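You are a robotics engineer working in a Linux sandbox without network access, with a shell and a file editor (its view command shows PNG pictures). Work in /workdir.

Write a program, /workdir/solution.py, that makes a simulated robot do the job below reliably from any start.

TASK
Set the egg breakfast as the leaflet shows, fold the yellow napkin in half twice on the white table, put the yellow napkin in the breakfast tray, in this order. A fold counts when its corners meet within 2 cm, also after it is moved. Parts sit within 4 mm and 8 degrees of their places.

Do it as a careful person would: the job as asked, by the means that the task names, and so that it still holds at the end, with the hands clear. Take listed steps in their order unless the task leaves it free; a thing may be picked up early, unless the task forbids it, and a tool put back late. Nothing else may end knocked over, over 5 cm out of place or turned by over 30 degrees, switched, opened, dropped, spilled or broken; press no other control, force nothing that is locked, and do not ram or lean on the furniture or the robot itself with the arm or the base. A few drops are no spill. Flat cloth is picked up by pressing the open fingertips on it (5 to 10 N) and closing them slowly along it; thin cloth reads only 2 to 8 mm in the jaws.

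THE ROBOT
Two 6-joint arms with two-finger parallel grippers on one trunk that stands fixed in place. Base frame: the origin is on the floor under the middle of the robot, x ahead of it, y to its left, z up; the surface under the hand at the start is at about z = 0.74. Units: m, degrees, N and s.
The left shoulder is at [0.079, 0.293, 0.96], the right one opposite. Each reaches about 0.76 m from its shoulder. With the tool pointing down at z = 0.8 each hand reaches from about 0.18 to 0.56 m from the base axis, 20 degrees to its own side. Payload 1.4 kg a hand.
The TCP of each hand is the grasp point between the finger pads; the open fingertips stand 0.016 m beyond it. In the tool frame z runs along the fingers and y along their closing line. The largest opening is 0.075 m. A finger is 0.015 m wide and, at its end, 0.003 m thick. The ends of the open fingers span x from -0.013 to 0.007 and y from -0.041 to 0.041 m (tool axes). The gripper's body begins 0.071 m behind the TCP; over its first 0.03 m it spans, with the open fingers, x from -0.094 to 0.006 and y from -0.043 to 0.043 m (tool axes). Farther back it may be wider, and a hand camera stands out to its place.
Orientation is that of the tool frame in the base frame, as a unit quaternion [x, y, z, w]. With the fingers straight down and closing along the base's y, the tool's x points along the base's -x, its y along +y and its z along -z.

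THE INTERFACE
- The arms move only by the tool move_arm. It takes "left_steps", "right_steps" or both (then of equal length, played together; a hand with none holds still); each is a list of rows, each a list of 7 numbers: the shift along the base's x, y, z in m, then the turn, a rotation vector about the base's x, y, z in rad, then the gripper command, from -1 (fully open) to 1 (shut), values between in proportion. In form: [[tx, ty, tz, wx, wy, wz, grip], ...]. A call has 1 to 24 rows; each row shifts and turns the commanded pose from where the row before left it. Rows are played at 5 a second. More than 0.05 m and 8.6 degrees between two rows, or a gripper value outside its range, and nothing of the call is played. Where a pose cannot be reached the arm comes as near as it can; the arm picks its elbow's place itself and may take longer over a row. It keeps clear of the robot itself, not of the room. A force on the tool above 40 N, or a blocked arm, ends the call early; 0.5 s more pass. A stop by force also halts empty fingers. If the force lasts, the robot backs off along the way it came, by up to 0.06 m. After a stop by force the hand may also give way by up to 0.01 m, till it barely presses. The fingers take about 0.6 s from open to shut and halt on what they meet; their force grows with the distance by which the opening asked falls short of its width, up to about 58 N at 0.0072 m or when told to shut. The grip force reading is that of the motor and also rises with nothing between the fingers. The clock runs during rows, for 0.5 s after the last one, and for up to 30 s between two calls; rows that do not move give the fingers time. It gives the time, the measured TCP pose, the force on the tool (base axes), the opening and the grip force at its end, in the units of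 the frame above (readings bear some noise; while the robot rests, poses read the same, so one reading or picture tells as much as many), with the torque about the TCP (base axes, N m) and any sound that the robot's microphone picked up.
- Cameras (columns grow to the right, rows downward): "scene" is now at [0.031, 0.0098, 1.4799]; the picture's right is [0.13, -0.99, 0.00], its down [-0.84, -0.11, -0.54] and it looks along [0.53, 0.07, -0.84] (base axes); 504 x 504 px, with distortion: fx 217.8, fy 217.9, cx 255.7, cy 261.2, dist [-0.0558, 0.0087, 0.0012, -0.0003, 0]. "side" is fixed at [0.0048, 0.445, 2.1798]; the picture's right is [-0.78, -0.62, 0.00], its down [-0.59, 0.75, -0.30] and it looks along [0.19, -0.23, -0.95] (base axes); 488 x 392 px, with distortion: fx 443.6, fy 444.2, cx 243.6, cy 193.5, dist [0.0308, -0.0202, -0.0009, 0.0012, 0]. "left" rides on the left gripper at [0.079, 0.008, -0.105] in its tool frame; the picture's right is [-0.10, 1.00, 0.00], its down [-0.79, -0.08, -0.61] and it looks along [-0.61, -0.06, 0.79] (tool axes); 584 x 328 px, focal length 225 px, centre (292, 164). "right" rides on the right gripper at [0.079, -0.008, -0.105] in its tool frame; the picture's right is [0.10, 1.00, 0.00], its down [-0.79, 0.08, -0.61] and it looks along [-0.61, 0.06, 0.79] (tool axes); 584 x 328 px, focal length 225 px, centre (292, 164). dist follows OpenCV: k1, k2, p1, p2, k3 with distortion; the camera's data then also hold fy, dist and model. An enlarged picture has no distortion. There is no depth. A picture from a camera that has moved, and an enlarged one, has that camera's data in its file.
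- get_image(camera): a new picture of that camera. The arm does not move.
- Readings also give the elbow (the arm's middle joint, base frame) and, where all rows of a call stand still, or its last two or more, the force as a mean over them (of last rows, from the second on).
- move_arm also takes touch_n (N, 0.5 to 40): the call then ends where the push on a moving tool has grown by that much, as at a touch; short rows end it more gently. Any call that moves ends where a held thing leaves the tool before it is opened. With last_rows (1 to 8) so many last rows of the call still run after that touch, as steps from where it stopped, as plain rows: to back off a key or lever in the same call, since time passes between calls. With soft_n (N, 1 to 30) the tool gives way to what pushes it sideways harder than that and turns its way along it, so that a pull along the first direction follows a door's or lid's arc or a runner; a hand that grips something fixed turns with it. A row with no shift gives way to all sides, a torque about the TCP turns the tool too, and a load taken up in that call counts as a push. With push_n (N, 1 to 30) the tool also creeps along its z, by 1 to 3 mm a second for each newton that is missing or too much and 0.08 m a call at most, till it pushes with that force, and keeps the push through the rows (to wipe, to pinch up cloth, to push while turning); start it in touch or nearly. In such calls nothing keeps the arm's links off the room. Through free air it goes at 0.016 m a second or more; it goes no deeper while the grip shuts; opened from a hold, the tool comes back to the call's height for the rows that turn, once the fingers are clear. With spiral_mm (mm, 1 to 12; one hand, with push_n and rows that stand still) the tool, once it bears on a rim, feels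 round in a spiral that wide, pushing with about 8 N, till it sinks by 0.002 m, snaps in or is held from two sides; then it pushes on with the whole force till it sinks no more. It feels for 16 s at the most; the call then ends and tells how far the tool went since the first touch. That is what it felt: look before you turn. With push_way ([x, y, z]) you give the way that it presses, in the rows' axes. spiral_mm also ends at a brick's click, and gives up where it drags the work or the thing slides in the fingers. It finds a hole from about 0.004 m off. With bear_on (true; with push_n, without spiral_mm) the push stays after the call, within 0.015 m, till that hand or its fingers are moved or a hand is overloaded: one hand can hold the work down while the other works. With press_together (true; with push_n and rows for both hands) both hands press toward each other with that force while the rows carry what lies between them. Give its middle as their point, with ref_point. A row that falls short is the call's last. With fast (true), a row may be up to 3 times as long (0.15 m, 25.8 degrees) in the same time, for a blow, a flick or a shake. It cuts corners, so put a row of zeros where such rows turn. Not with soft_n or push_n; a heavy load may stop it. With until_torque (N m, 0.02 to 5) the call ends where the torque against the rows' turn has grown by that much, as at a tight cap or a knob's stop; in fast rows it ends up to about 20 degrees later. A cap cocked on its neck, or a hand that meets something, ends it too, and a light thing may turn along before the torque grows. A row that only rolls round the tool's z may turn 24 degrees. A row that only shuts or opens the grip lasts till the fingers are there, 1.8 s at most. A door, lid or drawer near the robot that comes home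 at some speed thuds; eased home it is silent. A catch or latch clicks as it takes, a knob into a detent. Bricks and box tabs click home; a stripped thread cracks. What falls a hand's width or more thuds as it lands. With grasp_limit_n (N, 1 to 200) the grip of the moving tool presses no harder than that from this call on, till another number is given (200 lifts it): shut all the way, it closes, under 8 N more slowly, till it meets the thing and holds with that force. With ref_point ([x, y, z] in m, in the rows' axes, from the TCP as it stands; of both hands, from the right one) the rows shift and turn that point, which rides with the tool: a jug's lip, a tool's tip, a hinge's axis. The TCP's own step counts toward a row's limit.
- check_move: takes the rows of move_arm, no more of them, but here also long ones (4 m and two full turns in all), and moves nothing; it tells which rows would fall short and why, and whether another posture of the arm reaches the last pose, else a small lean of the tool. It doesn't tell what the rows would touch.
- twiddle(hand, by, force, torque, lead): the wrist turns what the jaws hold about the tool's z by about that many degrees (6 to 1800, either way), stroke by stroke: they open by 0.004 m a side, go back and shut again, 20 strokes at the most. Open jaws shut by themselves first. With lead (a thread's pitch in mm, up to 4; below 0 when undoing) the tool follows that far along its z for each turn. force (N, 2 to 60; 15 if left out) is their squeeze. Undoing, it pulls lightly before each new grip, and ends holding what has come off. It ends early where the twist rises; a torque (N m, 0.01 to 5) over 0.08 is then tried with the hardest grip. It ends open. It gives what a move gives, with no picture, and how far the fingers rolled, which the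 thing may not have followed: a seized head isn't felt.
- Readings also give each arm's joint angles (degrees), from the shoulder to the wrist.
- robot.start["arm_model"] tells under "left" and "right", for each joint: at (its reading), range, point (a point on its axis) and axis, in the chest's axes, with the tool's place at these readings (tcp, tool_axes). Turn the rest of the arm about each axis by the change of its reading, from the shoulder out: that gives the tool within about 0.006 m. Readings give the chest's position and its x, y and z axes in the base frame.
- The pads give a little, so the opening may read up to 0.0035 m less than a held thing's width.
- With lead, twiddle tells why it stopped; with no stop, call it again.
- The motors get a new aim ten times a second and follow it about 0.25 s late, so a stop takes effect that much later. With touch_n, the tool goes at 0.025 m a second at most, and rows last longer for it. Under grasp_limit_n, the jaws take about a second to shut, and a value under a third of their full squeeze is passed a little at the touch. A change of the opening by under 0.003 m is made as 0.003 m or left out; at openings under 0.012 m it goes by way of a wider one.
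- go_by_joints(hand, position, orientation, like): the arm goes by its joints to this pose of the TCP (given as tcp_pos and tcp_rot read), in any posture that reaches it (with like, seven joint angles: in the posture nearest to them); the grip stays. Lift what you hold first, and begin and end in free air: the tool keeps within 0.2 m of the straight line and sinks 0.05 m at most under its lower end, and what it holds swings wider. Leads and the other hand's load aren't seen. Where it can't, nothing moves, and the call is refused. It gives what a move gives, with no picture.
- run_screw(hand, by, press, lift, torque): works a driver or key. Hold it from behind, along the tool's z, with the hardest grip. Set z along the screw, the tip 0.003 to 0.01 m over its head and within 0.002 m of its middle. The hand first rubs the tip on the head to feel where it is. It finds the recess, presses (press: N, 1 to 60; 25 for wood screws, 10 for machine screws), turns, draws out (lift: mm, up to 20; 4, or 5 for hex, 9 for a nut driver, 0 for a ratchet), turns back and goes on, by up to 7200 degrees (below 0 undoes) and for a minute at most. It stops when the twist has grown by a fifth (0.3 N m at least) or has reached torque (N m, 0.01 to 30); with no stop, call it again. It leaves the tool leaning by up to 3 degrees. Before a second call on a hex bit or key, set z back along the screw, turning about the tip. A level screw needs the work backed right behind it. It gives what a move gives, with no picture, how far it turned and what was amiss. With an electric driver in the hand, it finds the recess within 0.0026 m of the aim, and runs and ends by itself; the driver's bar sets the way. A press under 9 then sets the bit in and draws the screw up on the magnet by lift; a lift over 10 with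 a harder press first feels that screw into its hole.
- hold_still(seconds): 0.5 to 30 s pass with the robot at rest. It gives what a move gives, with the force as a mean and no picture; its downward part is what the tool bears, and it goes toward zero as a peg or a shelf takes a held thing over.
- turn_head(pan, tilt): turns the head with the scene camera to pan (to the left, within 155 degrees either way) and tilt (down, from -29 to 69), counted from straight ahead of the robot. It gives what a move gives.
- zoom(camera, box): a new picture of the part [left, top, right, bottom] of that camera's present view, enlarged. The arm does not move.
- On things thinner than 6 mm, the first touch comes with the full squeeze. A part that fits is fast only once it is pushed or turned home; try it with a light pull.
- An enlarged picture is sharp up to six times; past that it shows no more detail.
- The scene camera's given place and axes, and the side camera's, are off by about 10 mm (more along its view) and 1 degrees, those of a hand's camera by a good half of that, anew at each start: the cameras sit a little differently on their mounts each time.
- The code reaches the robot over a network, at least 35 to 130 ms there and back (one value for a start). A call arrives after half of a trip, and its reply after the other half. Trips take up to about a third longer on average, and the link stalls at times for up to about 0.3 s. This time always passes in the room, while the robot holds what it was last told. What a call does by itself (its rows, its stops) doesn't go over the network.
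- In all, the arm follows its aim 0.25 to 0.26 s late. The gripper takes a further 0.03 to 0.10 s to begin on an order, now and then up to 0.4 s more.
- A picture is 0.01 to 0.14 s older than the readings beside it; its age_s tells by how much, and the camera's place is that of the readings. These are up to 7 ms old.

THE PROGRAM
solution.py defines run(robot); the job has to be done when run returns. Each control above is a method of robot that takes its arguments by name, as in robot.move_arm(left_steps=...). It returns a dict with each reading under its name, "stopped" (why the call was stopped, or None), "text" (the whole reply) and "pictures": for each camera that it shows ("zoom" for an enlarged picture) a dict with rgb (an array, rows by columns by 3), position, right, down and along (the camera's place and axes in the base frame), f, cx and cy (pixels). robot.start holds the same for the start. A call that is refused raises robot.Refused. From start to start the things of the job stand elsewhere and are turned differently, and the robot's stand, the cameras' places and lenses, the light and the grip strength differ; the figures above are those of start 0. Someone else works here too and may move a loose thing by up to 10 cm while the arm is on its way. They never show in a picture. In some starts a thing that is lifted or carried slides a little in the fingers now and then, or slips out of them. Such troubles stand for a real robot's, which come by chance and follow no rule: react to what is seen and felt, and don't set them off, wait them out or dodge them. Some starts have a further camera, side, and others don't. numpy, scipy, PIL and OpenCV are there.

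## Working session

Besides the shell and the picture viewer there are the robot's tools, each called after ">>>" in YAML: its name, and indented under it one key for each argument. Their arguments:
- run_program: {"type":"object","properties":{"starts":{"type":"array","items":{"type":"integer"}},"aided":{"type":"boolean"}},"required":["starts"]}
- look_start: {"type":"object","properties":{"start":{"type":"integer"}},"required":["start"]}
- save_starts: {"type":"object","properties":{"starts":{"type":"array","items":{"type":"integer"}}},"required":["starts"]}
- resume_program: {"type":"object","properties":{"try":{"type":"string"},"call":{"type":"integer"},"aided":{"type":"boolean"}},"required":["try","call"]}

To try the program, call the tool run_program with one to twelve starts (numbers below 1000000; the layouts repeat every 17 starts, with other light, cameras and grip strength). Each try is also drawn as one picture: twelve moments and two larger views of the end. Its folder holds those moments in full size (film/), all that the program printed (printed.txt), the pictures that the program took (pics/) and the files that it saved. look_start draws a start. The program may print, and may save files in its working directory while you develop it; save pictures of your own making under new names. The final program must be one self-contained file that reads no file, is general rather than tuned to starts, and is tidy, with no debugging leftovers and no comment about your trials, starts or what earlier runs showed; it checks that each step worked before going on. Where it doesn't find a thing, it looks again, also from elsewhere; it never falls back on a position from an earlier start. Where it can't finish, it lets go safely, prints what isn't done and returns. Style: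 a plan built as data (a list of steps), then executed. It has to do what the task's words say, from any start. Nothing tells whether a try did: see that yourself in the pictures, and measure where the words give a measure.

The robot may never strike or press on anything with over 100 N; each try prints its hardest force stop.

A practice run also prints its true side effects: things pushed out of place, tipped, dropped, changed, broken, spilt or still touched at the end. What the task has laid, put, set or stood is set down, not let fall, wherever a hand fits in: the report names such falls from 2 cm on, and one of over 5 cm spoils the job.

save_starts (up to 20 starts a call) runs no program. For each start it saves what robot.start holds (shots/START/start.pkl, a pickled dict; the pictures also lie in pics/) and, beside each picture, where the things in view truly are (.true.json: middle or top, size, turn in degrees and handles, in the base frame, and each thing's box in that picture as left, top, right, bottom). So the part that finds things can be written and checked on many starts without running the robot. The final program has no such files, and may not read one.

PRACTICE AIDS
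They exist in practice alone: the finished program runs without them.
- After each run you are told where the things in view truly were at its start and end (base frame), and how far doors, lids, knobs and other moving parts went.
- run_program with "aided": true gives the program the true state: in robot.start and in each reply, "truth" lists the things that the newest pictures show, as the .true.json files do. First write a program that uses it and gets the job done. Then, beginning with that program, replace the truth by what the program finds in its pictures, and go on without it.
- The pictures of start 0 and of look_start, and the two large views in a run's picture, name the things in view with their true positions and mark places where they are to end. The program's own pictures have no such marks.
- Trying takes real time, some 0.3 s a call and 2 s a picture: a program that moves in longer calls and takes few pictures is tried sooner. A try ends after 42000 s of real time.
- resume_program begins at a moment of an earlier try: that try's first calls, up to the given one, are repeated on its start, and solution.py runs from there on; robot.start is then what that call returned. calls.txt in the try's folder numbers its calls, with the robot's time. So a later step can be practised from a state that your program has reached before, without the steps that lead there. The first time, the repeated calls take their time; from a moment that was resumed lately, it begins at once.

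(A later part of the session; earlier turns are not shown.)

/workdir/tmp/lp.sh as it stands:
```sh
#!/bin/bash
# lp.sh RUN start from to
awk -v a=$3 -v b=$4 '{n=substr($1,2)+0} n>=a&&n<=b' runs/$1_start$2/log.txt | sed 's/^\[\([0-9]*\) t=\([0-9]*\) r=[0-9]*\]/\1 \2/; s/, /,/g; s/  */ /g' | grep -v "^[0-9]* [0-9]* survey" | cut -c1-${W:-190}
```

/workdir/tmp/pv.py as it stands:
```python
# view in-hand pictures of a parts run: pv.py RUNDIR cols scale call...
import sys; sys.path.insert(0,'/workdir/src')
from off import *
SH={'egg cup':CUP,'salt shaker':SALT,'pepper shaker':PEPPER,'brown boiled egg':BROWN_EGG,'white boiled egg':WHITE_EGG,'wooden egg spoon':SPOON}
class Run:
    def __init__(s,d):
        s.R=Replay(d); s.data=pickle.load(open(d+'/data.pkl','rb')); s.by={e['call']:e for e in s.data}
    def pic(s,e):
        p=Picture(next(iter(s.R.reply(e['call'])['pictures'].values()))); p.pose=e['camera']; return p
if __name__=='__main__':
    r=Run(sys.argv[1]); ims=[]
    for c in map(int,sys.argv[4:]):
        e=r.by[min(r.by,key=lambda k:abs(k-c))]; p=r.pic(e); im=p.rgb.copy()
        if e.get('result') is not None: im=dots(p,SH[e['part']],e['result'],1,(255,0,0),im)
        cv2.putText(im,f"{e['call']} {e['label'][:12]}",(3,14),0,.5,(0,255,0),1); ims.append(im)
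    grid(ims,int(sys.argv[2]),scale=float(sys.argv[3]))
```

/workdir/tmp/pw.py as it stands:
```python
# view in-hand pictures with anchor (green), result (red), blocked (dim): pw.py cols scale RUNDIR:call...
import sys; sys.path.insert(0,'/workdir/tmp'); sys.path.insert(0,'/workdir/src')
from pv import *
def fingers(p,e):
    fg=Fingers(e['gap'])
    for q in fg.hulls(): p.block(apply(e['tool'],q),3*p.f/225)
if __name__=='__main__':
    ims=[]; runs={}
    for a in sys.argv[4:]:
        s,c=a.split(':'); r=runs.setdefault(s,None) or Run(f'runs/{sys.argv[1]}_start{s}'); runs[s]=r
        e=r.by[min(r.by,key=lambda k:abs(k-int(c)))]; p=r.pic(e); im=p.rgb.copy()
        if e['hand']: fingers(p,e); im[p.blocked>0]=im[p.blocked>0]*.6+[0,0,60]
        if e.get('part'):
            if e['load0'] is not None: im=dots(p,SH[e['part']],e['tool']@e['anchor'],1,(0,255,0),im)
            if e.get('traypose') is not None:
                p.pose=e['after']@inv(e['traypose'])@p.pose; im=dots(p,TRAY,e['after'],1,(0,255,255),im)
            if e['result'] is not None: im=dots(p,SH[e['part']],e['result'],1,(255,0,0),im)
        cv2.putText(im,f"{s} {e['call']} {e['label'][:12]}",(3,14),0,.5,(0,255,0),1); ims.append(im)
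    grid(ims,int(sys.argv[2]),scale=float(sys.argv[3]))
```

```bash
cd /workdir && W=200 tmp/lp.sh 027 116 105 202; echo; W=200 tmp/lp.sh 027 110 131 260
```

```text
105 183 judge pepper 0.26 [-0.7,1.5,0.5,0.1,-0.1,-0.0] [-0.3,0.3,0.7] 0 -129
105 183 check [0.75] T0.64 err[-0.4,1.1,-0.1] tilt 0/0 
105 183 RESULT pepper shaker True [-0.3,0.3,0.7] 0 -129 tray [0.476,-0.072]
105 183 == brown boiled egg
109 190 inspect [0.93,0.58,0.93,0.47,0.55,0.57] err[-1.4,2.8,2.3] tilt 100/100 
111 194 follow [0.88] err[-1.6,2.1,1.7] tilt 100/100 tool[4.9,-2.1,21.3]
113 195 follow [0.83] err[-1.5,2.2,1.2] tilt 101/100 tool[2.9,-0.9,10.2]
114 197 picked gap 41.0 tilt 45 q [9,20,147,-22,-29,36] place q [-4,50,106,52,50,57] 
118 205 sight [0.77,0.81] T0.67 err[-0.9,-0.5,3.5] tilt 2/3 off[-0.2,-0.1,25.8] 2d held[4.5,0.1,8.6] true[1.6,0.2,22.2]
121 207 sight [0.7,0.82] T0.67 err[-2.3,-0.8,4.7] tilt 1/2 off[-1.4,-1.3,9.9] 1d held[5.4,0.0,6.8] true[0.6,0.2,5.2]
122 210 insert 0 high 5.4 [2.6,-0.9,1.2] 2 -62
125 211 sight [0.78] T0.65 err[-2.2,-0.6,5.1] tilt 3/3 off[0.3,6.2,21.4] 3d held[5.2,0.1,7.0] true[2.8,5.1,16.2]
128 213 sight [0.83] T0.65 err[-2.1,-0.7,5.0] tilt 0/2 off[-0.3,1.5,11.2] 0d held[5.4,0.0,6.6] true[1.7,2.2,6.2]
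129 216 insert -2.5 high 6.4 [3.5,-2.9,2.2] 2 -63
132 217 sight [0.78,0.78] T0.66 err[-2.2,-1.2,4.1] tilt 3/3 off[1.8,0.3,23.3] 3d held[5.2,0.1,7.0] true[3.6,0.1,19.2]
135 219 sight [0.83] T0.66 err[-2.6,-0.5,4.7] tilt 1/2 off[-0.2,1.0,9.9] 1d held[5.4,0.0,6.6] true[2.7,1.1,5.2]
136 221 insert 2.5 high 6.8 [3.7,2.1,3.2] 1 -64
139 223 sight [0.8] T0.67 err[-3.2,-1.1,5.2] tilt 2/1 off[2.4,3.7,25.4] 2d held[5.1,0.0,7.1] true[4.8,4.0,20.2]
142 225 sight [0.84] T0.66 err[-3.0,-0.7,4.8] tilt 0/2 off[-0.4,0.5,11.0] 0d held[5.4,0.0,6.6] true[2.7,1.1,6.2]
143 227 insert -1.0 high 7.6 [3.5,-3.9,3.2] 1 -65
146 229 sight [0.83] T0.64 err[-2.4,-0.4,4.9] tilt 2/1 off[1.8,-0.7,26.1] 2d held[5.2,-0.0,7.0] true[3.6,-0.9,21.2]
146 229 TROUBLE the brown boiled egg does not go into its place ([3.6,-0.9,21.2],1,-65)
151 243 == brown boiled egg
158 259 inspect [0.28,0.28,0.96,0.63,0.92,0.27] err[-0.7,2.0,2.8] tilt 88/90 
162 265 follow [0.92] err[0.7,2.5,2.6] tilt 88/90 tool[15.2,-9.4,65.2]
164 268 follow [0.87] err[1.2,2.9,2.5] tilt 89/90 tool[4.6,-2.6,19.8]
166 269 follow [0.89] err[0.6,1.3,1.2] tilt 89/90 tool[2.1,-1.5,11.6]
167 271 picked gap 41.5 tilt 36 q [-1,18,144,-17,-9,36] place q [-4,50,107,52,50,56] 
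171 279 sight [0.78,0.84] T0.64 err[-2.3,-0.8,4.0] tilt 2/2 off[0.4,3.2,19.2] 2d held[4.0,0.2,10.3] true[3.8,4.1,15.2]
174 281 sight [0.78,0.84] T0.64 err[-2.1,-0.8,4.4] tilt 1/1 off[0.5,3.5,11.6] 1d held[4.1,0.2,9.8] true[2.8,4.1,7.2]
177 282 sight [0.79] T0.66 err[-2.1,-1.1,3.3] tilt 0/0 off[0.5,-1.1,10.5] 0d held[4.1,0.1,9.9] true[2.6,0.1,7.2]
178 285 insert 0 high 6.1 [2.5,-2.9,3.2] 0 -44
181 286 sight [0.8] T0.65 err[-1.8,-0.3,3.2] tilt 1/1 off[0.1,0.1,23.4] 1d held[4.0,0.1,10.3] true[1.6,0.2,20.2]
184 288 sight [0.79] T0.66 err[-1.8,-1.0,3.0] tilt 0/1 off[-0.2,-0.7,9.2] 0d held[4.1,0.1,9.9] true[1.6,0.2,6.2]
185 290 insert -2.5 high 5.3 [2.4,-4.9,3.2] 1 -45
188 292 sight [0.77,0.82] T0.66 err[-1.6,-0.7,3.4] tilt 2/2 off[3.1,-1.8,24.6] 2d held[3.9,0.0,10.4] true[4.6,-1.9,21.2]
191 293 sight [0.75,0.82] T0.68 err[-1.4,-0.1,3.3] tilt 1/0 off[0.1,-0.3,11.5] 1d held[4.1,0.1,10.1] true[1.6,0.2,8.2]
192 296 insert 2.5 high 5.5 [1.6,-0.8,3.2] 1 -45
195 297 sight [0.8] T0.66 err[-1.4,0.1,2.8] tilt 1/1 off[-0.5,0.7,24.0] 1d held[3.9,0.1,10.4] true[0.6,0.2,21.2]
198 299 sight [0.75,0.81] T0.67 err[-1.8,-0.5,3.0] tilt 1/1 off[0.7,0.9,11.2] 1d held[4.1,0.2,10.0] true[2.7,1.1,8.2]
199 301 insert -1.0 high 5.3 [2.5,-2.9,3.2] 1 -45
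202 303 sight [0.8] T0.66 err[-2.1,0.2,2.9] tilt 1/1 off[-0.1,-2.5,24.1] 1d held[3.9,0.1,10.4] true[1.5,-2.8,21.2]
202 303 TROUBLE the brown boiled egg does not go into its place ([1.5,-2.8,21.2],1,-45)

131 220 judge pepper 0.43 [2.9,-1.5,1.2,-0.2,-1.5,0.1] [-1.6,0.9,0.7] 0 64
131 220 check [0.74] T0.63 err[4.6,-2.4,0.6] tilt 2/0 
131 220 RESULT pepper shaker True [-1.6,0.9,0.7] 0 64 tray [0.48,-0.033]
131 220 == brown boiled egg
136 230 inspect [0.87,0.35,0.94,0.93,0.78,0.93] err[-0.2,-14.5,2.2] tilt 84/76 
140 236 follow [0.83] err[1.6,-13.6,-2.3] tilt 81/76 tool[-13.0,-7.6,71.5]
142 239 follow [0.84] err[1.5,-13.9,-3.1] tilt 81/76 tool[-1.9,-0.6,23.0]
144 240 follow [0.85] err[1.1,-13.9,-2.7] tilt 81/76 tool[0.1,1.1,10.8]
145 242 picked gap 41.8 tilt 32 q [-25,67,60,60,30,52] place q [32,60,66,-1,3,2] 
149 251 sight [0.53,0.66] T0.61 err[-1.7,4.7,-0.6] tilt 1/22 off[-4.6,-0.5,27.6] 1d held[-10.1,0.1,8.6] true[-2.6,-4.9,28.2]
149 251 TROUBLE the brown boiled egg lies badly in the fingers ([-2.6,-4.9,28.2],22,-96)
154 265 == brown boiled egg
161 282 inspect [0.3,0.37,0.93,0.27,0.3,0.93] err[1.6,-6.1,-0.3] tilt 104/102 
165 289 follow [0.81] err[-0.2,-6.7,-1.7] tilt 104/102 tool[-10.2,-7.7,69.9]
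167 291 follow [0.85] err[0.3,-7.3,-2.0] tilt 105/102 tool[-8.4,-4.1,17.7]
169 293 follow [0.84] err[0.4,-7.4,-1.6] tilt 106/102 tool[0.9,0.8,8.1]
170 295 picked gap 41.5 tilt 38 q [-27,74,50,69,34,49] place q [31,57,88,-37,4,3] 
174 305 sight [0.88] T0.44 err[-2.4,1.3,-0.1] tilt 3/1 off[8.8,-9.4,19.1] 3d held[0.3,0.0,8.2] true[10.2,-9.6,19.2]
177 306 sight [0.61,0.67] T0.55 err[-1.8,-0.4,0.8] tilt 1/3 off[2.8,-5.1,6.0] 1d held[0.6,-0.0,8.3] true[4.8,-5.0,5.2]
180 308 sight [0.62,0.62] T0.49 err[-1.4,-0.3,0.1] tilt 0/3 off[2.1,-0.3,9.3] 0d held[0.8,-0.0,8.0] true[3.5,-0.1,9.2]
181 310 insert 0 high -0.7 [2.5,-0.2,0.2] 3 -95
189 323 judge brown 0.68 [0.6,-0.5,0.8,3.1,4.4,-10.0] [1.5,-0.2,0.2] 3 -95
189 323 check [0.35,0.92] T0.61 err[-0.8,-0.2,0.6] tilt 5/3 
189 323 RESULT brown boiled egg True [1.5,-0.2,0.2] 3 -95 tray [0.48,-0.032]
189 323 == white boiled egg
192 331 inspect [0.82,0.82,0.28,0.29,0.43,0.85] err[1.2,-3.9,1.8] tilt 1/0 
194 334 follow [0.73,0.73] err[0.6,-4.0,0.1] tilt 0/0 tool[1.0,4.5,24.4]
196 336 follow [0.75,0.75] err[0.2,-3.4,-0.2] tilt 0/0 tool[1.3,-0.6,10.5]
197 338 picked gap 41.4 tilt 29 q [10,31,116,2,-2,7] place q [19,57,61,31,-4,11] 
200 343 sight [0.8] T0.49 err[-1.1,0.2,0.0] tilt 1/1 off[-1.2,-0.8,17.2] 1d held[1.8,-0.1,11.0] true[-0.1,-0.6,17.2]
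203 344 sight [0.85] T0.48 err[-0.4,0.3,0.2] tilt 1/0 off[-0.6,1.1,10.4] 1d held[1.5,-0.1,11.1] true[-0.2,0.4,10.2]
204 348 insert 0 high 5.8 [1.4,6.5,8.2] 1 23
207 349 sight [0.84] T0.49 err[-0.5,-1.0,0.8] tilt 1/1 off[3.5,1.4,18.1] 1d held[1.8,-0.1,10.9] true[3.7,2.6,17.2]
210 352 sight [0.85] T0.48 err[-1.1,-0.3,0.3] tilt 0/0 off[0.6,1.3,9.5] 0d held[1.6,-0.1,11.0] true[1.8,1.5,9.2]
211 354 insert -2.5 high 7.0 [-2.6,6.2,9.2] 1 23
214 356 sight [0.81] T0.50 err[-0.9,0.2,-0.1] tilt 0/1 off[-2.1,3.4,19.1] 0d held[1.3,-0.1,11.2] true[-1.4,3.3,19.2]
217 358 sight [0.84] T0.48 err[-0.7,-0.5,0.2] tilt 0/1 off[1.9,0.9,9.4] 0d held[1.6,-0.1,11.0] true[2.8,1.6,9.2]
218 360 insert 2.5 high 7.3 [0.6,3.4,9.2] 1 22
221 361 sight [0.79] T0.49 err[-1.5,0.6,0.3] tilt 1/1 off[-0.6,1.7,26.5] 1d held[1.0,-0.1,11.5] true[0.8,0.4,26.2]
224 364 sight [0.82] T0.48 err[-1.0,0.2,-0.4] tilt 1/0 off[-0.2,-0.0,14.8] 1d held[1.7,-0.1,11.0] true[0.9,-0.6,15.2]
225 366 insert -1.0 high 7.4 [-2.7,8.2,8.2] 1 22
228 368 sight [0.79] T0.46 err[-1.0,1.0,-0.6] tilt 2/1 off[-4.2,11.0,27.6] 2d held[1.1,-0.1,11.5] true[-2.8,9.2,28.2]
228 368 TROUBLE the white boiled egg does not go into its place ([-2.8,9.2,28.2],1,22)
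232 379 == white boiled egg
239 400 inspect [0.83,0.83,0.33,0.29,0.43,0.29] err[0.9,-3.4,1.7] tilt 0/1 
241 404 follow [0.73,0.73] err[0.9,-3.0,-0.1] tilt 0/1 tool[-1.5,0.7,22.8]
243 405 follow [0.78] err[1.0,-2.3,-0.5] tilt 0/1 tool[-1.9,-0.2,9.6]
245 406 follow [0.79] err[0.7,-1.9,-0.2] tilt 0/1 tool[0.1,-0.1,9.6]
246 408 picked gap 41.7 tilt 28 q [9,31,116,2,1,1] place q [19,57,61,31,-4,11] 
249 413 sight [0.8] T0.49 err[-0.6,-0.1,0.1] tilt 1/2 off[0.5,-0.3,18.3] 1d held[-0.1,-0.1,10.1] true[0.8,0.4,18.2]
252 415 sight [0.78] T0.49 err[-0.9,-1.0,-0.6] tilt 0/0 off[-1.3,1.5,13.6] 0d held[0.0,-0.1,10.0] true[-0.3,2.4,14.2]
253 417 insert 0 high 2.4 [3.3,7.6,5.2] 1 16
259 427 check [0.26,0.44] T0.66 err[-1.3,-20.7,19.8] tilt 0/61 
259 427 TROUBLE the white boiled egg has not stayed where it was put ([1.4,20.5,-19.8],61,18)
259 427 == white boiled egg
```

```bash
cd /workdir && cat src/p4*.py
```

```text
# ---------------------------------------------------------------- the robot

OPEN = 75 * MM
TIP = 16 * MM * Z


class Arm:
    """One arm's kinematics and readings, and the aim that its soft joints need to reach a pose."""
    UPPER, FORE, WRIST, HAND = 0.264, np.array([0.245, 0, 0.06]), 0.074, np.array([0.044, 0, 0.1664])
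    FLANGE = np.array([[0, 0, 1.0], [0, 1, 0], [-1, 0, 0]])
    LOW, HIGH = np.radians([[-140, -85, 24, -86, -86, -115], [140, 114, 165, 86, 86, 115]])
    FRICTION = np.radians([0.3, 0.85, 0.6, 0.5, 0.35, 0.4])
    STIFFNESS = np.array([80, 80, 80, 10, 10, 10])
    SHELL = MM * np.array([[-44, 0, -125, 38], [86, -8, -114, 17], [60, -8, -110, 8], [35, -8, -105, 8]] +
                          [[x, y, -91, 20] for x in (-12, -44, -76) for y in (-36, 0, 36)])
    FINGER = MM * np.array([[5, 1.5, 14, 2], [-3, 1.5, 14, 2], [4, 3, 3, 3.5], [-12, 3, 4, 3.5], [2, 4, -10, 5],
                            [-12, 4, -10, 5], [-26, 4, -10, 5], [-1, 8, -26, 8], [-22, 8, -26, 8], [-42, 7, -27, 7],
                            [-5, 12, -48, 12], [-32, 12, -48, 12], [-62, 11, -49, 11], [-80, 11, -62, 11]])
    BACKLASH = np.radians([0.18, 0, 0, 0.05, 0.07, 0.1])

    def __init__(self, side, start):
        self.side, self.sign = side, 1 if side == 'left' else -1
        self.base = np.array(start['chest position']) + [0.06, 0.3 * self.sign, 0]
        self.errors = np.zeros(15)
        self.read(start)
        self.aim, self.goal, self.way, self.opening = self.forward(self.q), self.q, np.zeros(6), OPEN
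        self.push, self.load = np.zeros(3), None
        self.lag = np.c_[np.zeros(6), self.FRICTION]
        self.doubt = np.array([np.diag([f, f / 4]) ** 2 for f in self.FRICTION])
        self.mount = inv(self.aim) @ Picture.placed(start['pictures'][side])

    def read(self, reply):
        turn = Rotation.from_quat(reply[self.side + '_tcp_rot']).as_matrix()
        self.q = self.inverse(pose(reply[self.side + '_tcp_pos'], turn))
        self.gap = reply[self.side + '_finger_gap']
        self.force = np.array(reply[self.side + '_wrist_force'])

    def links(self, q):
        """The places of the elbow, of the wrist's two joints and of its motor, and the tool's pose."""
        plane = rot(q[0] * Z)
        elbow = self.base + plane @ (0.02 * X + self.UPPER * rot(q[1] * Y) @ Z)
        knuckle = elbow + plane @ rot((q[1] + q[2] - np.pi / 2) * Y) @ self.FORE
        hand = plane @ rot((q[1] + q[2] + q[3] - np.pi / 2) * Y)
        wrist = knuckle + self.WRIST * hand[:, 0]
        R = hand @ rot(q[4] * Z) @ rot(q[5] * X) @ self.FLANGE
        return elbow, knuckle, wrist, wrist + 0.065 * hand[:, 2], pose(wrist + R @ self.HAND, R)

    def forward(self, q):
        return self.links(q)[-1]

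    def spheres(self, T, opening):
        """Centres and radii of spheres that make up the arm with its tool at T, the fingers last."""
        elbow, knuckle, wrist, motor, _ = self.links(self.inverse(T))
        shares = np.linspace(0, 1, 7)[:, None]
        crook = elbow + 0.3 * rot(0.5 * unit(np.cross(knuckle - elbow, elbow - self.base))) @ (knuckle - elbow)
        links = np.vstack([self.base + shares * (elbow - self.base), crook + shares * (knuckle - crook), wrist, motor])
        radii = np.array([60, 45, 40, 40, 40, 48, 55, 52, 46, 40, 40, 40, 42, 44, 42, 44]) * MM
        hand = np.vstack([self.SHELL * [1, -self.sign, 1, 1]] +
                         [(self.FINGER + [0, opening / 2, 0, 0]) * [1, side, 1, 1] for side in (-1, 1)])
        return np.vstack([links, apply(T, hand[:, :3])]), np.r_[radii, hand[:, 3]]

    def guard(self, T):
        """How far the arm stays from the room that the robot keeps free round its deck, mast and shoulder."""
        centres, radii = self.spheres(T, OPEN)
        radii[[13, 17]] += 10 * MM
        radii[-2 * len(self.FINGER):] += 12 * MM
        centres, radii = centres[9:], radii[9:]
        deck = outside(centres, [-1, -0.427, 0.788], [0.16, 0.427, 0.848])
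        mast = np.hypot(centres[:, 0] + 0.038, centres[:, 1]) - 0.02
        shoulder = np.linalg.norm(np.maximum(centres - self.base, [-1, -1, 0]), axis=1) - 0.056
        return float((np.min([deck, mast, shoulder], axis=0) - radii).min())

    def inverse(self, T):
        """The joint angles for a pose; beyond the arm's reach the elbow is under its limit."""
        wrist = apply(T, -self.HAND) - self.base
        swing = heading(wrist)
        M = rot(-swing * Z) @ T[:3, :3] @ self.FLANGE.T
        pitch = np.arctan2(-M[2, 0], M[0, 0])
        out = np.hypot(wrist[0], wrist[1]) - 0.02 - self.WRIST * np.cos(pitch)
        up = wrist[2] + self.WRIST * np.sin(pitch)
        fore = norm(self.FORE)
        cosine = (out ** 2 + up ** 2 - self.UPPER ** 2 - fore ** 2) / (2 * self.UPPER * fore)
        bend = np.arccos(max(cosine, -1)) if cosine < 1 else -np.sqrt(2 * cosine - 2)
        shoulder = np.arctan2(out, up) - np.arctan2(fore * np.sin(bend), self.UPPER + fore * np.cos(bend))
        elbow = bend + np.arctan2(self.FORE[2], self.FORE[0])
        return np.array([swing, shoulder, elbow, wrap(pitch + np.pi / 2 - shoulder - elbow),
                         np.arcsin(np.clip(M[1, 0], -1, 1)), np.arctan2(-M[1, 2], M[1, 1])])

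    def slip(self, q, errors):
        """How far the links stand from the motors' angles: by a fixed offset and by their weight."""
        upper, fore, hand = np.sin(q[1]), np.sin(q[1] + q[2] - 0.24), np.sin(q[1] + q[2] + q[3])
        return errors[:6] + np.r_[0, errors[6:9] * [upper + 0.6 * fore, fore + 0.4 * hand, hand], 0, 0]

    def true(self, q, errors):
        """Where the tool truly is at these motor angles, given the errors of the joints and the base."""
        return nudge(errors[9:], self.base) @ self.forward(q + self.slip(q, errors) - self.way * self.BACKLASH)

    @property
    def pose(self):
        return self.true(self.q, self.errors)

    @property
    def target(self):
        """The true pose that the tool was last sent to."""
        return self.true(self.goal, self.errors)

    def joints(self, T):
        """The motor angles that bring the tool truly to a pose."""
        q = self.inverse(inv(nudge(self.errors[9:], self.base)) @ T)
        return q - self.slip(q - self.errors[:6], self.errors) + self.way * self.BACKLASH

    def margin(self, T):
        """How far the joints stay from their limits at a pose; below zero it is out of reach."""
        q = self.joints(T)
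        return float(np.minimum(q - self.LOW, self.HIGH - q).min())

    def slack(self, T):
        """How much farther out than a pose the arm could reach."""
        q = self.joints(T)
        fore, offset = norm(self.FORE), np.arctan2(self.FORE[2], self.FORE[0])
        most, now = (np.sqrt(self.UPPER ** 2 + fore ** 2 + 2 * self.UPPER * fore * np.cos(elbow - offset))
                     for elbow in (self.LOW[2], q[2]))
        return most - now

    def line(self, T, speed=0.12, start=None):
        """Poses, one for each row, that ease along the straight line to T."""
        start = self.target if start is None else start
        step = motion(T @ inv(start), start[:3, 3])
        return [blend(start, T, s) for s in eased(max(norm(step[:3]), 0.25 * norm(step[3:])), speed)]

    def sweep(self, T, speed=0.18, rise=0.0, start=None):
        """Poses that ease to T by an even turn of all joints, with the shoulder raised on the way."""
        start = self.target if start is None else start
        a, b = self.inverse(start), self.inverse(T)
        length = max(norm(T[:3, 3] - start[:3, 3]), np.abs((b - a) * [0.45, 0.4, 0.35, 0.25, 0.25, 0.25]).max())
        return [self.forward(a + s * (b - a) - rise * (1 - (2 * s - 1) ** 4) * np.eye(6)[1])
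                for s in eased(length + 0.6 * rise, speed)]

    def aim_at(self, T, push=None):
        """The pose to command: each joint is aimed past its goal by as much as it trails."""
        push = self.push if push is None else push
        step = self.joints(T) - self.goal
        self.way = np.where(np.abs(step) > 0.04 * DEG, np.sign(step), self.way)
        self.goal = np.where(np.abs(step) > 0.04 * DEG, self.joints(T), self.goal)
        return self.forward(self.goal + self.lag[:, 0] + self.way * self.lag[:, 1] + self.give(self.goal, push))

    def give(self, q, push):
        """How far the joints give way when the fingertips exert a push."""
        if not push.any():
            return np.zeros(6)
        tips = np.array([apply(self.forward(q + step), TIP) for step in 1e-5 * np.eye(7, 6)])
        return (tips[:6] - tips[6]) / 1e-5 @ push / self.STIFFNESS

    def learn(self, before):
        """Updates the joints' lags after a free move from the angles `before`."""
        trailing = self.inverse(self.aim) - self.q
        travel = norm(self.q - before)
        for j, way in enumerate(self.way):
            self.doubt[j] += np.diag([0.3, 0.15]) ** 2 * self.FRICTION[j] ** 2 * (0.05 + min(travel, 1))
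            h = np.array([1, way])
            noise = 0.06 * DEG if way else self.FRICTION[j]
            gain = self.doubt[j] @ h / (h @ self.doubt[j] @ h + noise ** 2)
            self.lag[j] += gain * (trailing[j] - h @ self.lag[j])
            self.doubt[j] -= np.outer(gain, h @ self.doubt[j])
        self.lag[:, 1] = np.clip(self.lag[:, 1], 0.3 * self.FRICTION, 2.5 * self.FRICTION)

    def lose_track(self):
        """Guesses the command after the robot has changed it by itself."""
        self.goal = self.q
        self.aim = self.forward(self.q + self.way * self.lag[:, 1])
        self.lag[:, 0] = 0
        self.doubt[:, 0, 0] += (2 * self.FRICTION) ** 2


def eased(length, speed):
    """The shares of a way that are done after each row, with a soft start and end."""
    n = max(1, int(np.ceil(5 * length / speed + min(2.0, length / (3 * MM)) - 1)))
    rates = np.minimum(np.minimum(np.arange(n) + 1, n - np.arange(n)), 2.5)
    return np.cumsum(rates) / rates.sum()


def grip_command(opening):
    return float(np.clip(1 - 2 * opening / OPEN, -1, 1))


class Body:
    """Both arms and the cameras."""

    def __init__(self, robot):
        self.robot = robot
        self.left, self.right = self.arms = [Arm(side, robot.start) for side in ('left', 'right')]
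        self.lenses = dict(robot.start['pictures'])

    def call(self, control, **arguments):
        reply = getattr(self.robot, control)(**arguments)
        for arm in self.arms:
            arm.read(reply)
        return reply

    def play(self, aims, openings=None, **options):
        """Commands the aims, a list of poses for each arm, row by row.  Returns the last reply."""
        rows = {arm: [] for arm in aims}
        for k in range(max(map(len, aims.values()))):
            steps = {}
            for arm, path in aims.items():
                aim = path[min(k, len(path) - 1)]
                steps[arm], arm.aim = motion(aim @ inv(arm.aim), arm.aim[:3, 3]), aim
                if openings and arm in openings:
                    arm.opening = openings[arm][min(k, len(openings[arm]) - 1)]
            parts = 1 + int(max(max(norm(s[:3]) / 0.049, norm(s[3:]) / (8.4 * DEG)) for s in steps.values()))
            for arm, step in steps.items():
                rows[arm] += [[*(step / parts).tolist(), grip_command(arm.opening)]] * parts
        count = len(next(iter(rows.values())))
        size = int(np.ceil(count / np.ceil(count / 24)))
        for k in range(0, count, size):
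            reply = self.call('move_arm', **{arm.side + '_steps': r[k:k + size] for arm, r in rows.items()}, **options)
            short = "robot's body" in reply['text']
            if reply['stopped'] or short:
                break
        if reply['stopped'] or short:
            for arm in aims:
                arm.lose_track()
        if short:
            raise Trouble('an arm came too near the robot itself')
        return reply

    def move(self, paths, openings=None, rest=0, free=True, pushes=None, **options):
        """Takes the tools along true poses, with a push for each row if given.

        Only a move through free air teaches the joints' lags.
        """
        before = {arm: arm.q for arm in paths}
        for arm, path in paths.items():
            if arm.margin(path[-1]) < -1.5 * DEG:
                raise Trouble(f'the {arm.side} arm cannot reach there')
        aims = {arm: [arm.aim_at(T, None if pushes is None else pushes[min(k, len(pushes) - 1)])
                      for k, T in enumerate(path + path[-1:] * rest)] for arm, path in paths.items()}
        reply = self.play(aims, openings, **options)
        if reply['stopped'] and free:
            raise Trouble('a move was stopped: ' + str(reply['stopped']))
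        for arm in paths:
            if free:
                arm.learn(before[arm])
        return reply

    def settle(self, targets, within=0.6 * MM, tries=4):
        """Corrects the tools until they rest at their targets."""
        for _ in range(tries):
            off = {arm: T for arm, T in targets.items() if norm(arm.pose[:3, 3] - T[:3, 3]) > within}
            if not off:
                break
            for arm in off:
                arm.goal = arm.q
            self.move({arm: [T] for arm, T in off.items()}, rest=1)

    def adjust(self, arm, T, speed=0.05, **options):
        """Takes a tool from where it has come to rest to a pose nearby."""
        arm.goal = arm.q
        return self.move({arm: arm.line(T, speed)}, rest=1, **options)

    def grip(self, arm, opening, rows=1, **options):
        """Changes the opening evenly over so many rows."""
        openings = np.linspace(min(arm.opening, OPEN), opening, rows + 1)[1:]
        return self.play({arm: [arm.aim] * rows}, {arm: openings}, **options)

    def picture(self, camera, box=None):
        """The camera's whole picture, or an enlarged part of it."""
        if box is None:
            return Picture(self.robot.get_image(camera=camera)['pictures'][camera])
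        return Picture(self.robot.zoom(camera=camera, box=[int(round(v)) for v in box])['pictures']['zoom'])

    def turn_head(self, pan, tilt):
        self.call('turn_head', pan=pan, tilt=tilt)
        self.lenses['scene'] = self.robot.get_image(camera='scene')['pictures']['scene']
```

```bash
cd /workdir && python3 tmp/pw.py 027 3 1.0 116:118 116:121 116:125 110:200 110:203 110:207 110:249 110:252 110:256 2>&1 | tail -3; W=200 tmp/lp.sh 027 112 63 275 | grep -v "no way" | grep -v "== salt" | cut -c1-175
```

```text
63 128 judge egg cu 0.21 [0.5,0.4,0.5,-0.8,-0.2,-0.0] [0.1,0.8,0.2] 0 -109
63 128 check [0.87] T0.72 err[0.4,-0.3,0.3] tilt 1/0 
63 128 RESULT egg cup True [0.1,0.8,0.2] 0 -109 tray [0.524,-0.217]
67 133 inspect [0.64,0.65,0.21,0.24] err[3.8,1.4,-0.8] tilt 0/0 
69 137 follow [0.61,0.58] err[2.9,-0.4,-1.0] tilt 0/0 tool[7.7,2.7,19.2]
71 139 follow [0.6,0.6] err[2.8,-0.3,-0.6] tilt 0/0 tool[3.4,-0.5,8.2]
73 140 follow [0.61,0.61] err[2.6,-0.1,-0.8] tilt 1/0 tool[-2.7,-0.8,8.2]
74 142 picked gap 31.0 tilt 34 q [-13,55,73,14,6,-3] place q [7,63,54,26,18,-21] 
75 145 !! move_arm stopped in row 8 (right hand): the held thing left the tool; the commanded pose is now the measured one
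75 145 TROUBLE a move was stopped: stopped in row 8 (right hand): the held thing left the tool; the commanded pose is now the measured one ([214.0,-14.8,-1.3],0,17)
83 172 inspect [0.61,0.61,0.26,0.25] err[5.4,3.4,-0.1] tilt 1/0 
85 176 follow [0.64,0.64] err[4.1,2.9,-0.8] tilt 1/0 tool[-0.7,1.9,18.3]
87 177 follow [0.6,0.62] err[3.8,2.6,-0.8] tilt 1/0 tool[0.5,2.0,7.3]
88 179 picked gap 31.0 tilt 36 q [-12,54,74,11,5,-1] place q [7,63,56,25,18,-20] 
91 184 sight [0.38,0.38] T0.61 err[1.5,5.2,-1.8] tilt 8/6 off[-2.3,3.6,21.1] 8d held[0.9,1.7,7.3] true[-2.8,-5.2,22.7]
94 186 sight [0.42,0.48] T0.59 err[1.6,5.1,-0.9] tilt 8/7 off[-2.4,5.7,15.0] 8d held[0.9,1.6,6.7] true[-2.9,-3.2,15.7]
95 190 insert 0 high 3.3 [-0.6,-9.1,7.7] 2 60
98 192 sight [0.36,0.42] T0.64 err[1.3,6.3,-2.2] tilt 1/1 off[0.5,-1.3,29.4] 1d held[1.4,1.8,6.3] true[-0.6,-8.1,31.7]
101 194 sight [0.33,0.37] T0.63 err[0.5,6.9,-2.5] tilt 9/8 off[-3.4,9.8,23.5] 9d held[1.5,1.7,7.0] true[-3.0,-1.2,25.7]
104 196 sight [0.35,0.41] T0.59 err[0.6,5.4,-1.4] tilt 9/8 off[5.6,8.7,18.6] 9d held[1.6,1.8,6.4] true[6.0,-0.7,19.7]
107 198 sight [0.4,0.33] T0.58 err[0.5,5.7,-1.1] tilt 7/6 off[-1.1,3.0,9.7] 7d held[1.2,1.9,6.6] true[-0.7,-6.1,10.7]
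108 203 insert -2.5 high 3.4 [-0.8,-5.1,7.7] 1 55
111 204 sight [0.36,0.37] T0.64 err[1.0,6.5,-2.2] tilt 1/1 off[0.0,2.7,24.4] 1d held[1.4,1.7,6.5] true[-0.8,-4.1,26.7]
114 207 sight [0.37,0.42] T0.60 err[0.6,6.3,-1.7] tilt 8/7 off[-3.3,8.0,17.2] 8d held[1.4,1.9,6.8] true[-2.9,-2.2,18.7]
117 208 sight [0.4,0.43] T0.60 err[0.2,5.6,-1.8] tilt 8/7 off[-2.6,4.2,15.2] 8d held[1.3,2.2,6.5] true[-1.8,-5.1,16.7]
118 213 insert 2.5 high 2.0 [2.4,-8.9,7.7] 2 55
122 218 judge salt s 1.18 [1.0,-0.5,2.3,-3.9,8.5,0.1] [-2.2,2.9,4.7] 28 48
122 218 check [0.44] T0.59 err[3.2,-3.4,-2.3] tilt 9/28 
122 218 RESULT salt shaker False [-2.2,2.9,4.7] 28 48 tray [0.524,-0.217]
126 223 follow [0.31,0.31] err[3.7,-3.5,-1.4] tilt 9/28 tool[13.0,-3.0,63.2]
128 226 follow [0.34,0.37] err[5.6,-3.6,-0.1] tilt 9/28 tool[0.6,-1.4,18.1]
130 228 follow [0.41,0.43] err[7.1,-3.7,2.6] tilt 9/28 tool[-0.9,-0.9,5.0]
132 229 follow [0.44,0.45] err[8.7,-3.7,3.2] tilt 8/28 tool[-7.5,-1.2,5.6]
134 230 follow [0.37,0.33] err[7.1,-3.8,7.5] tilt 9/28 tool[3.8,-1.1,8.6]
135 232 picked gap 29.5 tilt 34 q [7,59,58,24,7,10] place q [7,61,58,25,18,-20] 
138 235 sight [0.37,0.46] T0.61 err[8.2,-6.3,6.8] tilt 8/23 off[1.2,1.9,17.7] 8d held[5.0,0.6,8.7] true[-6.3,4.6,10.7]
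141 237 sight [0.4,0.52] T0.58 err[8.3,-5.7,2.7] tilt 4/23 off[2.9,-1.3,7.4] 4d held[6.6,0.9,12.4] true[-7.2,3.6,4.7]
144 239 sight [0.4,0.55] T0.57 err[10.0,-9.4,-2.6] tilt 5/20 off[3.8,-3.2,7.2] 5d held[11.4,1.5,13.0] true[-8.4,7.5,9.7]
147 242 sight [0.35,0.35] T0.58 err[10.8,-8.4,-3.3] tilt 8/12 off[-0.6,6.7,16.6] 8d held[10.4,1.2,10.8] true[-10.7,11.4,19.7]
148 246 insert 0 high 4.6 [-12.6,11.3,9.7] 14 82
151 248 sight [0.28,0.39] T0.60 err[10.4,-10.4,4.3] tilt 3/14 off[-1.4,2.9,34.0] 3d held[5.3,2.4,6.6] true[-12.8,14.3,29.7]
154 251 sight [0.44,0.5] T0.64 err[10.2,-12.0,2.6] tilt 8/10 off[-2.4,2.9,13.5] 8d held[5.1,2.9,6.1] true[-11.7,11.4,10.7]
157 252 sight [0.39,0.51] T0.60 err[11.5,-12.5,-6.5] tilt 10/10 off[4.0,-1.3,5.5] 10d held[13.0,2.9,10.5] true[-11.8,13.4,11.7]
160 255 sight [0.34,0.36] T0.62 err[9.1,-10.7,-12.4] tilt 11/19 off[6.8,16.1,38.7] 11d held[14.3,3.1,10.7] true[-1.2,21.9,50.6]
163 257 sight [0.31,0.4] T0.62 err[6.6,-9.4,-14.5] tilt 13/21 off[7.4,17.3,39.8] 13d held[15.7,2.8,11.6] true[1.3,20.8,53.6]
164 262 insert -2.5 high 22.9 [1.4,20.2,33.7] 13 76
167 263 sight [0.41,0.41] T0.45 err[-8.1,-2.0,-8.8] tilt 1/9 off[-9.8,8.7,15.9] 1d held[12.9,2.7,11.4] true[-2.0,10.3,24.7]
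170 266 sight [0.22,0.43] T0.39 err[-14.5,16.8,1.1] tilt 36/21 off[-22.3,25.0,64.1] 36d held[1.4,2.7,16.6] true[0.5,-5.8,57.6]
171 269 !! move_arm stopped in row 10 (right hand): the held thing left the tool; the commanded pose is now the measured one
171 269 TROUBLE a move was stopped: stopped in row 10 (right hand): the held thing left the tool; the commanded pose is now the measured one ([38.1,11.9,-4.3],90,81)
191 281 FAILED the salt shaker is not in its place
191 281 == pepper shaker
194 431 inspect [0.71,0.71,0.18,0.3] err[7.2,5.3,-3.0] tilt 1/0 
196 434 follow [0.7,0.7] err[6.5,5.4,-2.8] tilt 1/0 tool[-5.9,2.9,19.2]
198 436 follow [0.66,0.66] err[6.0,4.8,-2.7] tilt 1/0 tool[3.5,-0.8,6.2]
200 437 follow [0.67,0.67] err[5.9,5.5,-0.9] tilt 2/0 tool[0.4,0.2,11.4]
202 438 follow [0.69,0.68] err[5.5,4.7,-2.8] tilt 1/0 tool[6.4,2.0,10.4]
203 440 picked gap 31.0 tilt 42 q [-18,54,75,3,-2,7] place q [11,64,55,20,-20,32] 
207 446 sight [0.4,0.39] T0.54 err[5.1,1.1,-1.9] tilt 11/11 off[-9.6,9.1,36.2] 11d held[6.5,1.4,10.6] true[-14.2,2.8,37.7]
210 448 sight [0.39,0.42] T0.56 err[6.8,1.5,-2.2] tilt 11/10 off[-5.3,19.6,38.0] 11d held[6.1,0.6,10.6] true[-11.9,12.8,39.6]
213 451 sight [0.39,0.43] T0.55 err[6.8,2.0,-1.8] tilt 12/10 off[-4.4,21.2,38.4] 12d held[6.2,0.5,10.2] true[-10.8,13.7,39.6]
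216 453 sight [0.39,0.46] T0.55 err[7.2,1.5,-1.6] tilt 13/9 off[-2.9,25.3,39.7] 13d held[6.1,0.5,9.3] true[-9.7,17.7,40.6]
219 455 sight [0.41,0.47] T0.55 err[7.2,1.5,-1.7] tilt 13/9 off[-3.0,25.3,39.7] 13d held[6.1,0.7,9.2] true[-9.7,17.7,40.6]
220 461 !! move_arm stopped in row 18 (right hand): the arm was blocked; the commanded pose is now the measured one
220 461 insert 0 high 44.0 [-8.5,22.7,39.6] 4 -1
223 462 sight [0.33,0.56] T0.68 err[2.7,-1.4,-1.9] tilt 5/4 off[-8.1,20.2,72.9] 5d held[7.7,1.6,9.8] true[-8.6,21.7,74.6]
226 465 sight [0.65,0.63] T0.52 err[2.5,3.8,-1.6] tilt 11/12 off[-7.2,19.5,37.5] 11d held[6.7,5.1,10.8] true[-8.9,10.7,38.7]
229 468 sight [0.72,0.78] T0.50 err[2.2,3.3,-0.9] tilt 13/9 off[-5.1,23.8,39.4] 13d held[8.0,5.3,7.7] true[-6.8,14.6,39.6]
232 470 sight [0.71,0.78] T0.50 err[1.7,3.4,-0.8] tilt 13/9 off[-4.7,23.9,39.5] 13d held[8.0,5.3,7.7] true[-5.8,14.6,39.6]
235 472 sight [0.71,0.78] T0.51 err[2.2,3.3,-0.8] tilt 13/9 off[-4.4,23.9,39.6] 13d held[8.0,5.3,7.8] true[-5.8,14.6,39.6]
236 478 !! move_arm stopped in row 17 (right hand): the arm was blocked; the commanded pose is now the measured one
236 478 insert -2.5 high 43.9 [-5.7,18.5,40.6] 3 -1
239 480 sight [0.75,0.79] T0.76 err[-1.0,0.5,0.1] tilt 7/3 off[-7.2,21.1,74.9] 7d held[8.4,5.3,7.3] true[-5.7,17.5,74.6]
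242 483 sight [0.72,0.72] T0.49 err[2.0,2.6,-1.4] tilt 11/8 off[4.2,21.2,38.8] 11d held[8.3,5.3,7.2] true[2.2,13.3,39.6]
245 485 sight [0.7,0.78] T0.50 err[2.1,3.1,-1.3] tilt 12/9 off[4.3,21.3,39.0] 12d held[8.4,5.3,7.0] true[2.1,12.3,39.6]
248 487 sight [0.71,0.78] T0.49 err[2.2,3.2,-0.9] tilt 11/8 off[4.0,17.8,38.2] 11d held[8.4,5.2,7.1] true[2.0,9.3,38.7]
251 490 sight [0.7,0.78] T0.49 err[1.9,3.2,-0.9] tilt 12/9 off[3.8,18.0,38.3] 12d held[8.3,5.3,7.1] true[2.0,9.3,38.7]
252 495 !! move_arm stopped in row 18 (right hand): the arm was blocked; the commanded pose is now the measured one
252 495 insert 2.5 high 44.4 [1.3,16.3,40.6] 4 -7
255 497 sight [0.76,0.8] T0.70 err[-1.0,-0.7,-0.4] tilt 7/4 off[-2.1,17.2,72.4] 7d held[8.5,5.3,7.0] true[-0.8,14.4,72.6]
258 499 sight [0.69,0.74] T0.51 err[2.8,2.8,-1.0] tilt 13/9 off[-3.9,23.3,39.3] 13d held[8.3,5.3,7.2] true[-6.8,14.6,39.6]
261 502 sight [0.69,0.74] T0.51 err[2.2,2.3,-0.7] tilt 12/9 off[-2.6,22.6,39.5] 12d held[8.3,5.3,7.2] true[-3.8,14.5,39.6]
264 504 sight [0.67,0.75] T0.50 err[2.2,3.1,-0.8] tilt 11/8 off[-3.1,18.9,38.4] 11d held[8.2,5.3,7.3] true[-4.9,10.5,38.7]
267 506 sight [0.66,0.74] T0.50 err[2.8,2.4,-0.6] tilt 12/9 off[-2.6,19.5,38.6] 12d held[8.2,5.4,7.3] true[-4.9,11.5,38.7]
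268 511 !! move_arm stopped in row 17 (right hand): the arm was blocked; the commanded pose is now the measured one
268 511 insert -1.0 high 44.3 [-3.7,18.5,40.6] 4 -8
271 513 sight [0.79] T0.70 err[-1.6,0.2,-0.3] tilt 8/5 off[-7.0,21.2,74.5] 8d held[8.4,5.4,7.2] true[-4.7,17.5,74.6]
271 513 TROUBLE the pepper shaker does not go into its place ([-4.7,17.5,74.6],5,-7)
275 524 END [([-1.4,0.3,0.2],0),([-0.3,0.4,0.2],0),([41.3,16.8,-4.3],90),([242.4,-69.2,-1.3],0),([464.1,-137.1,-32.8],0),([181.5,-181.1,-28.8],0),([240.7,-234.3,-2.5],0)]
```

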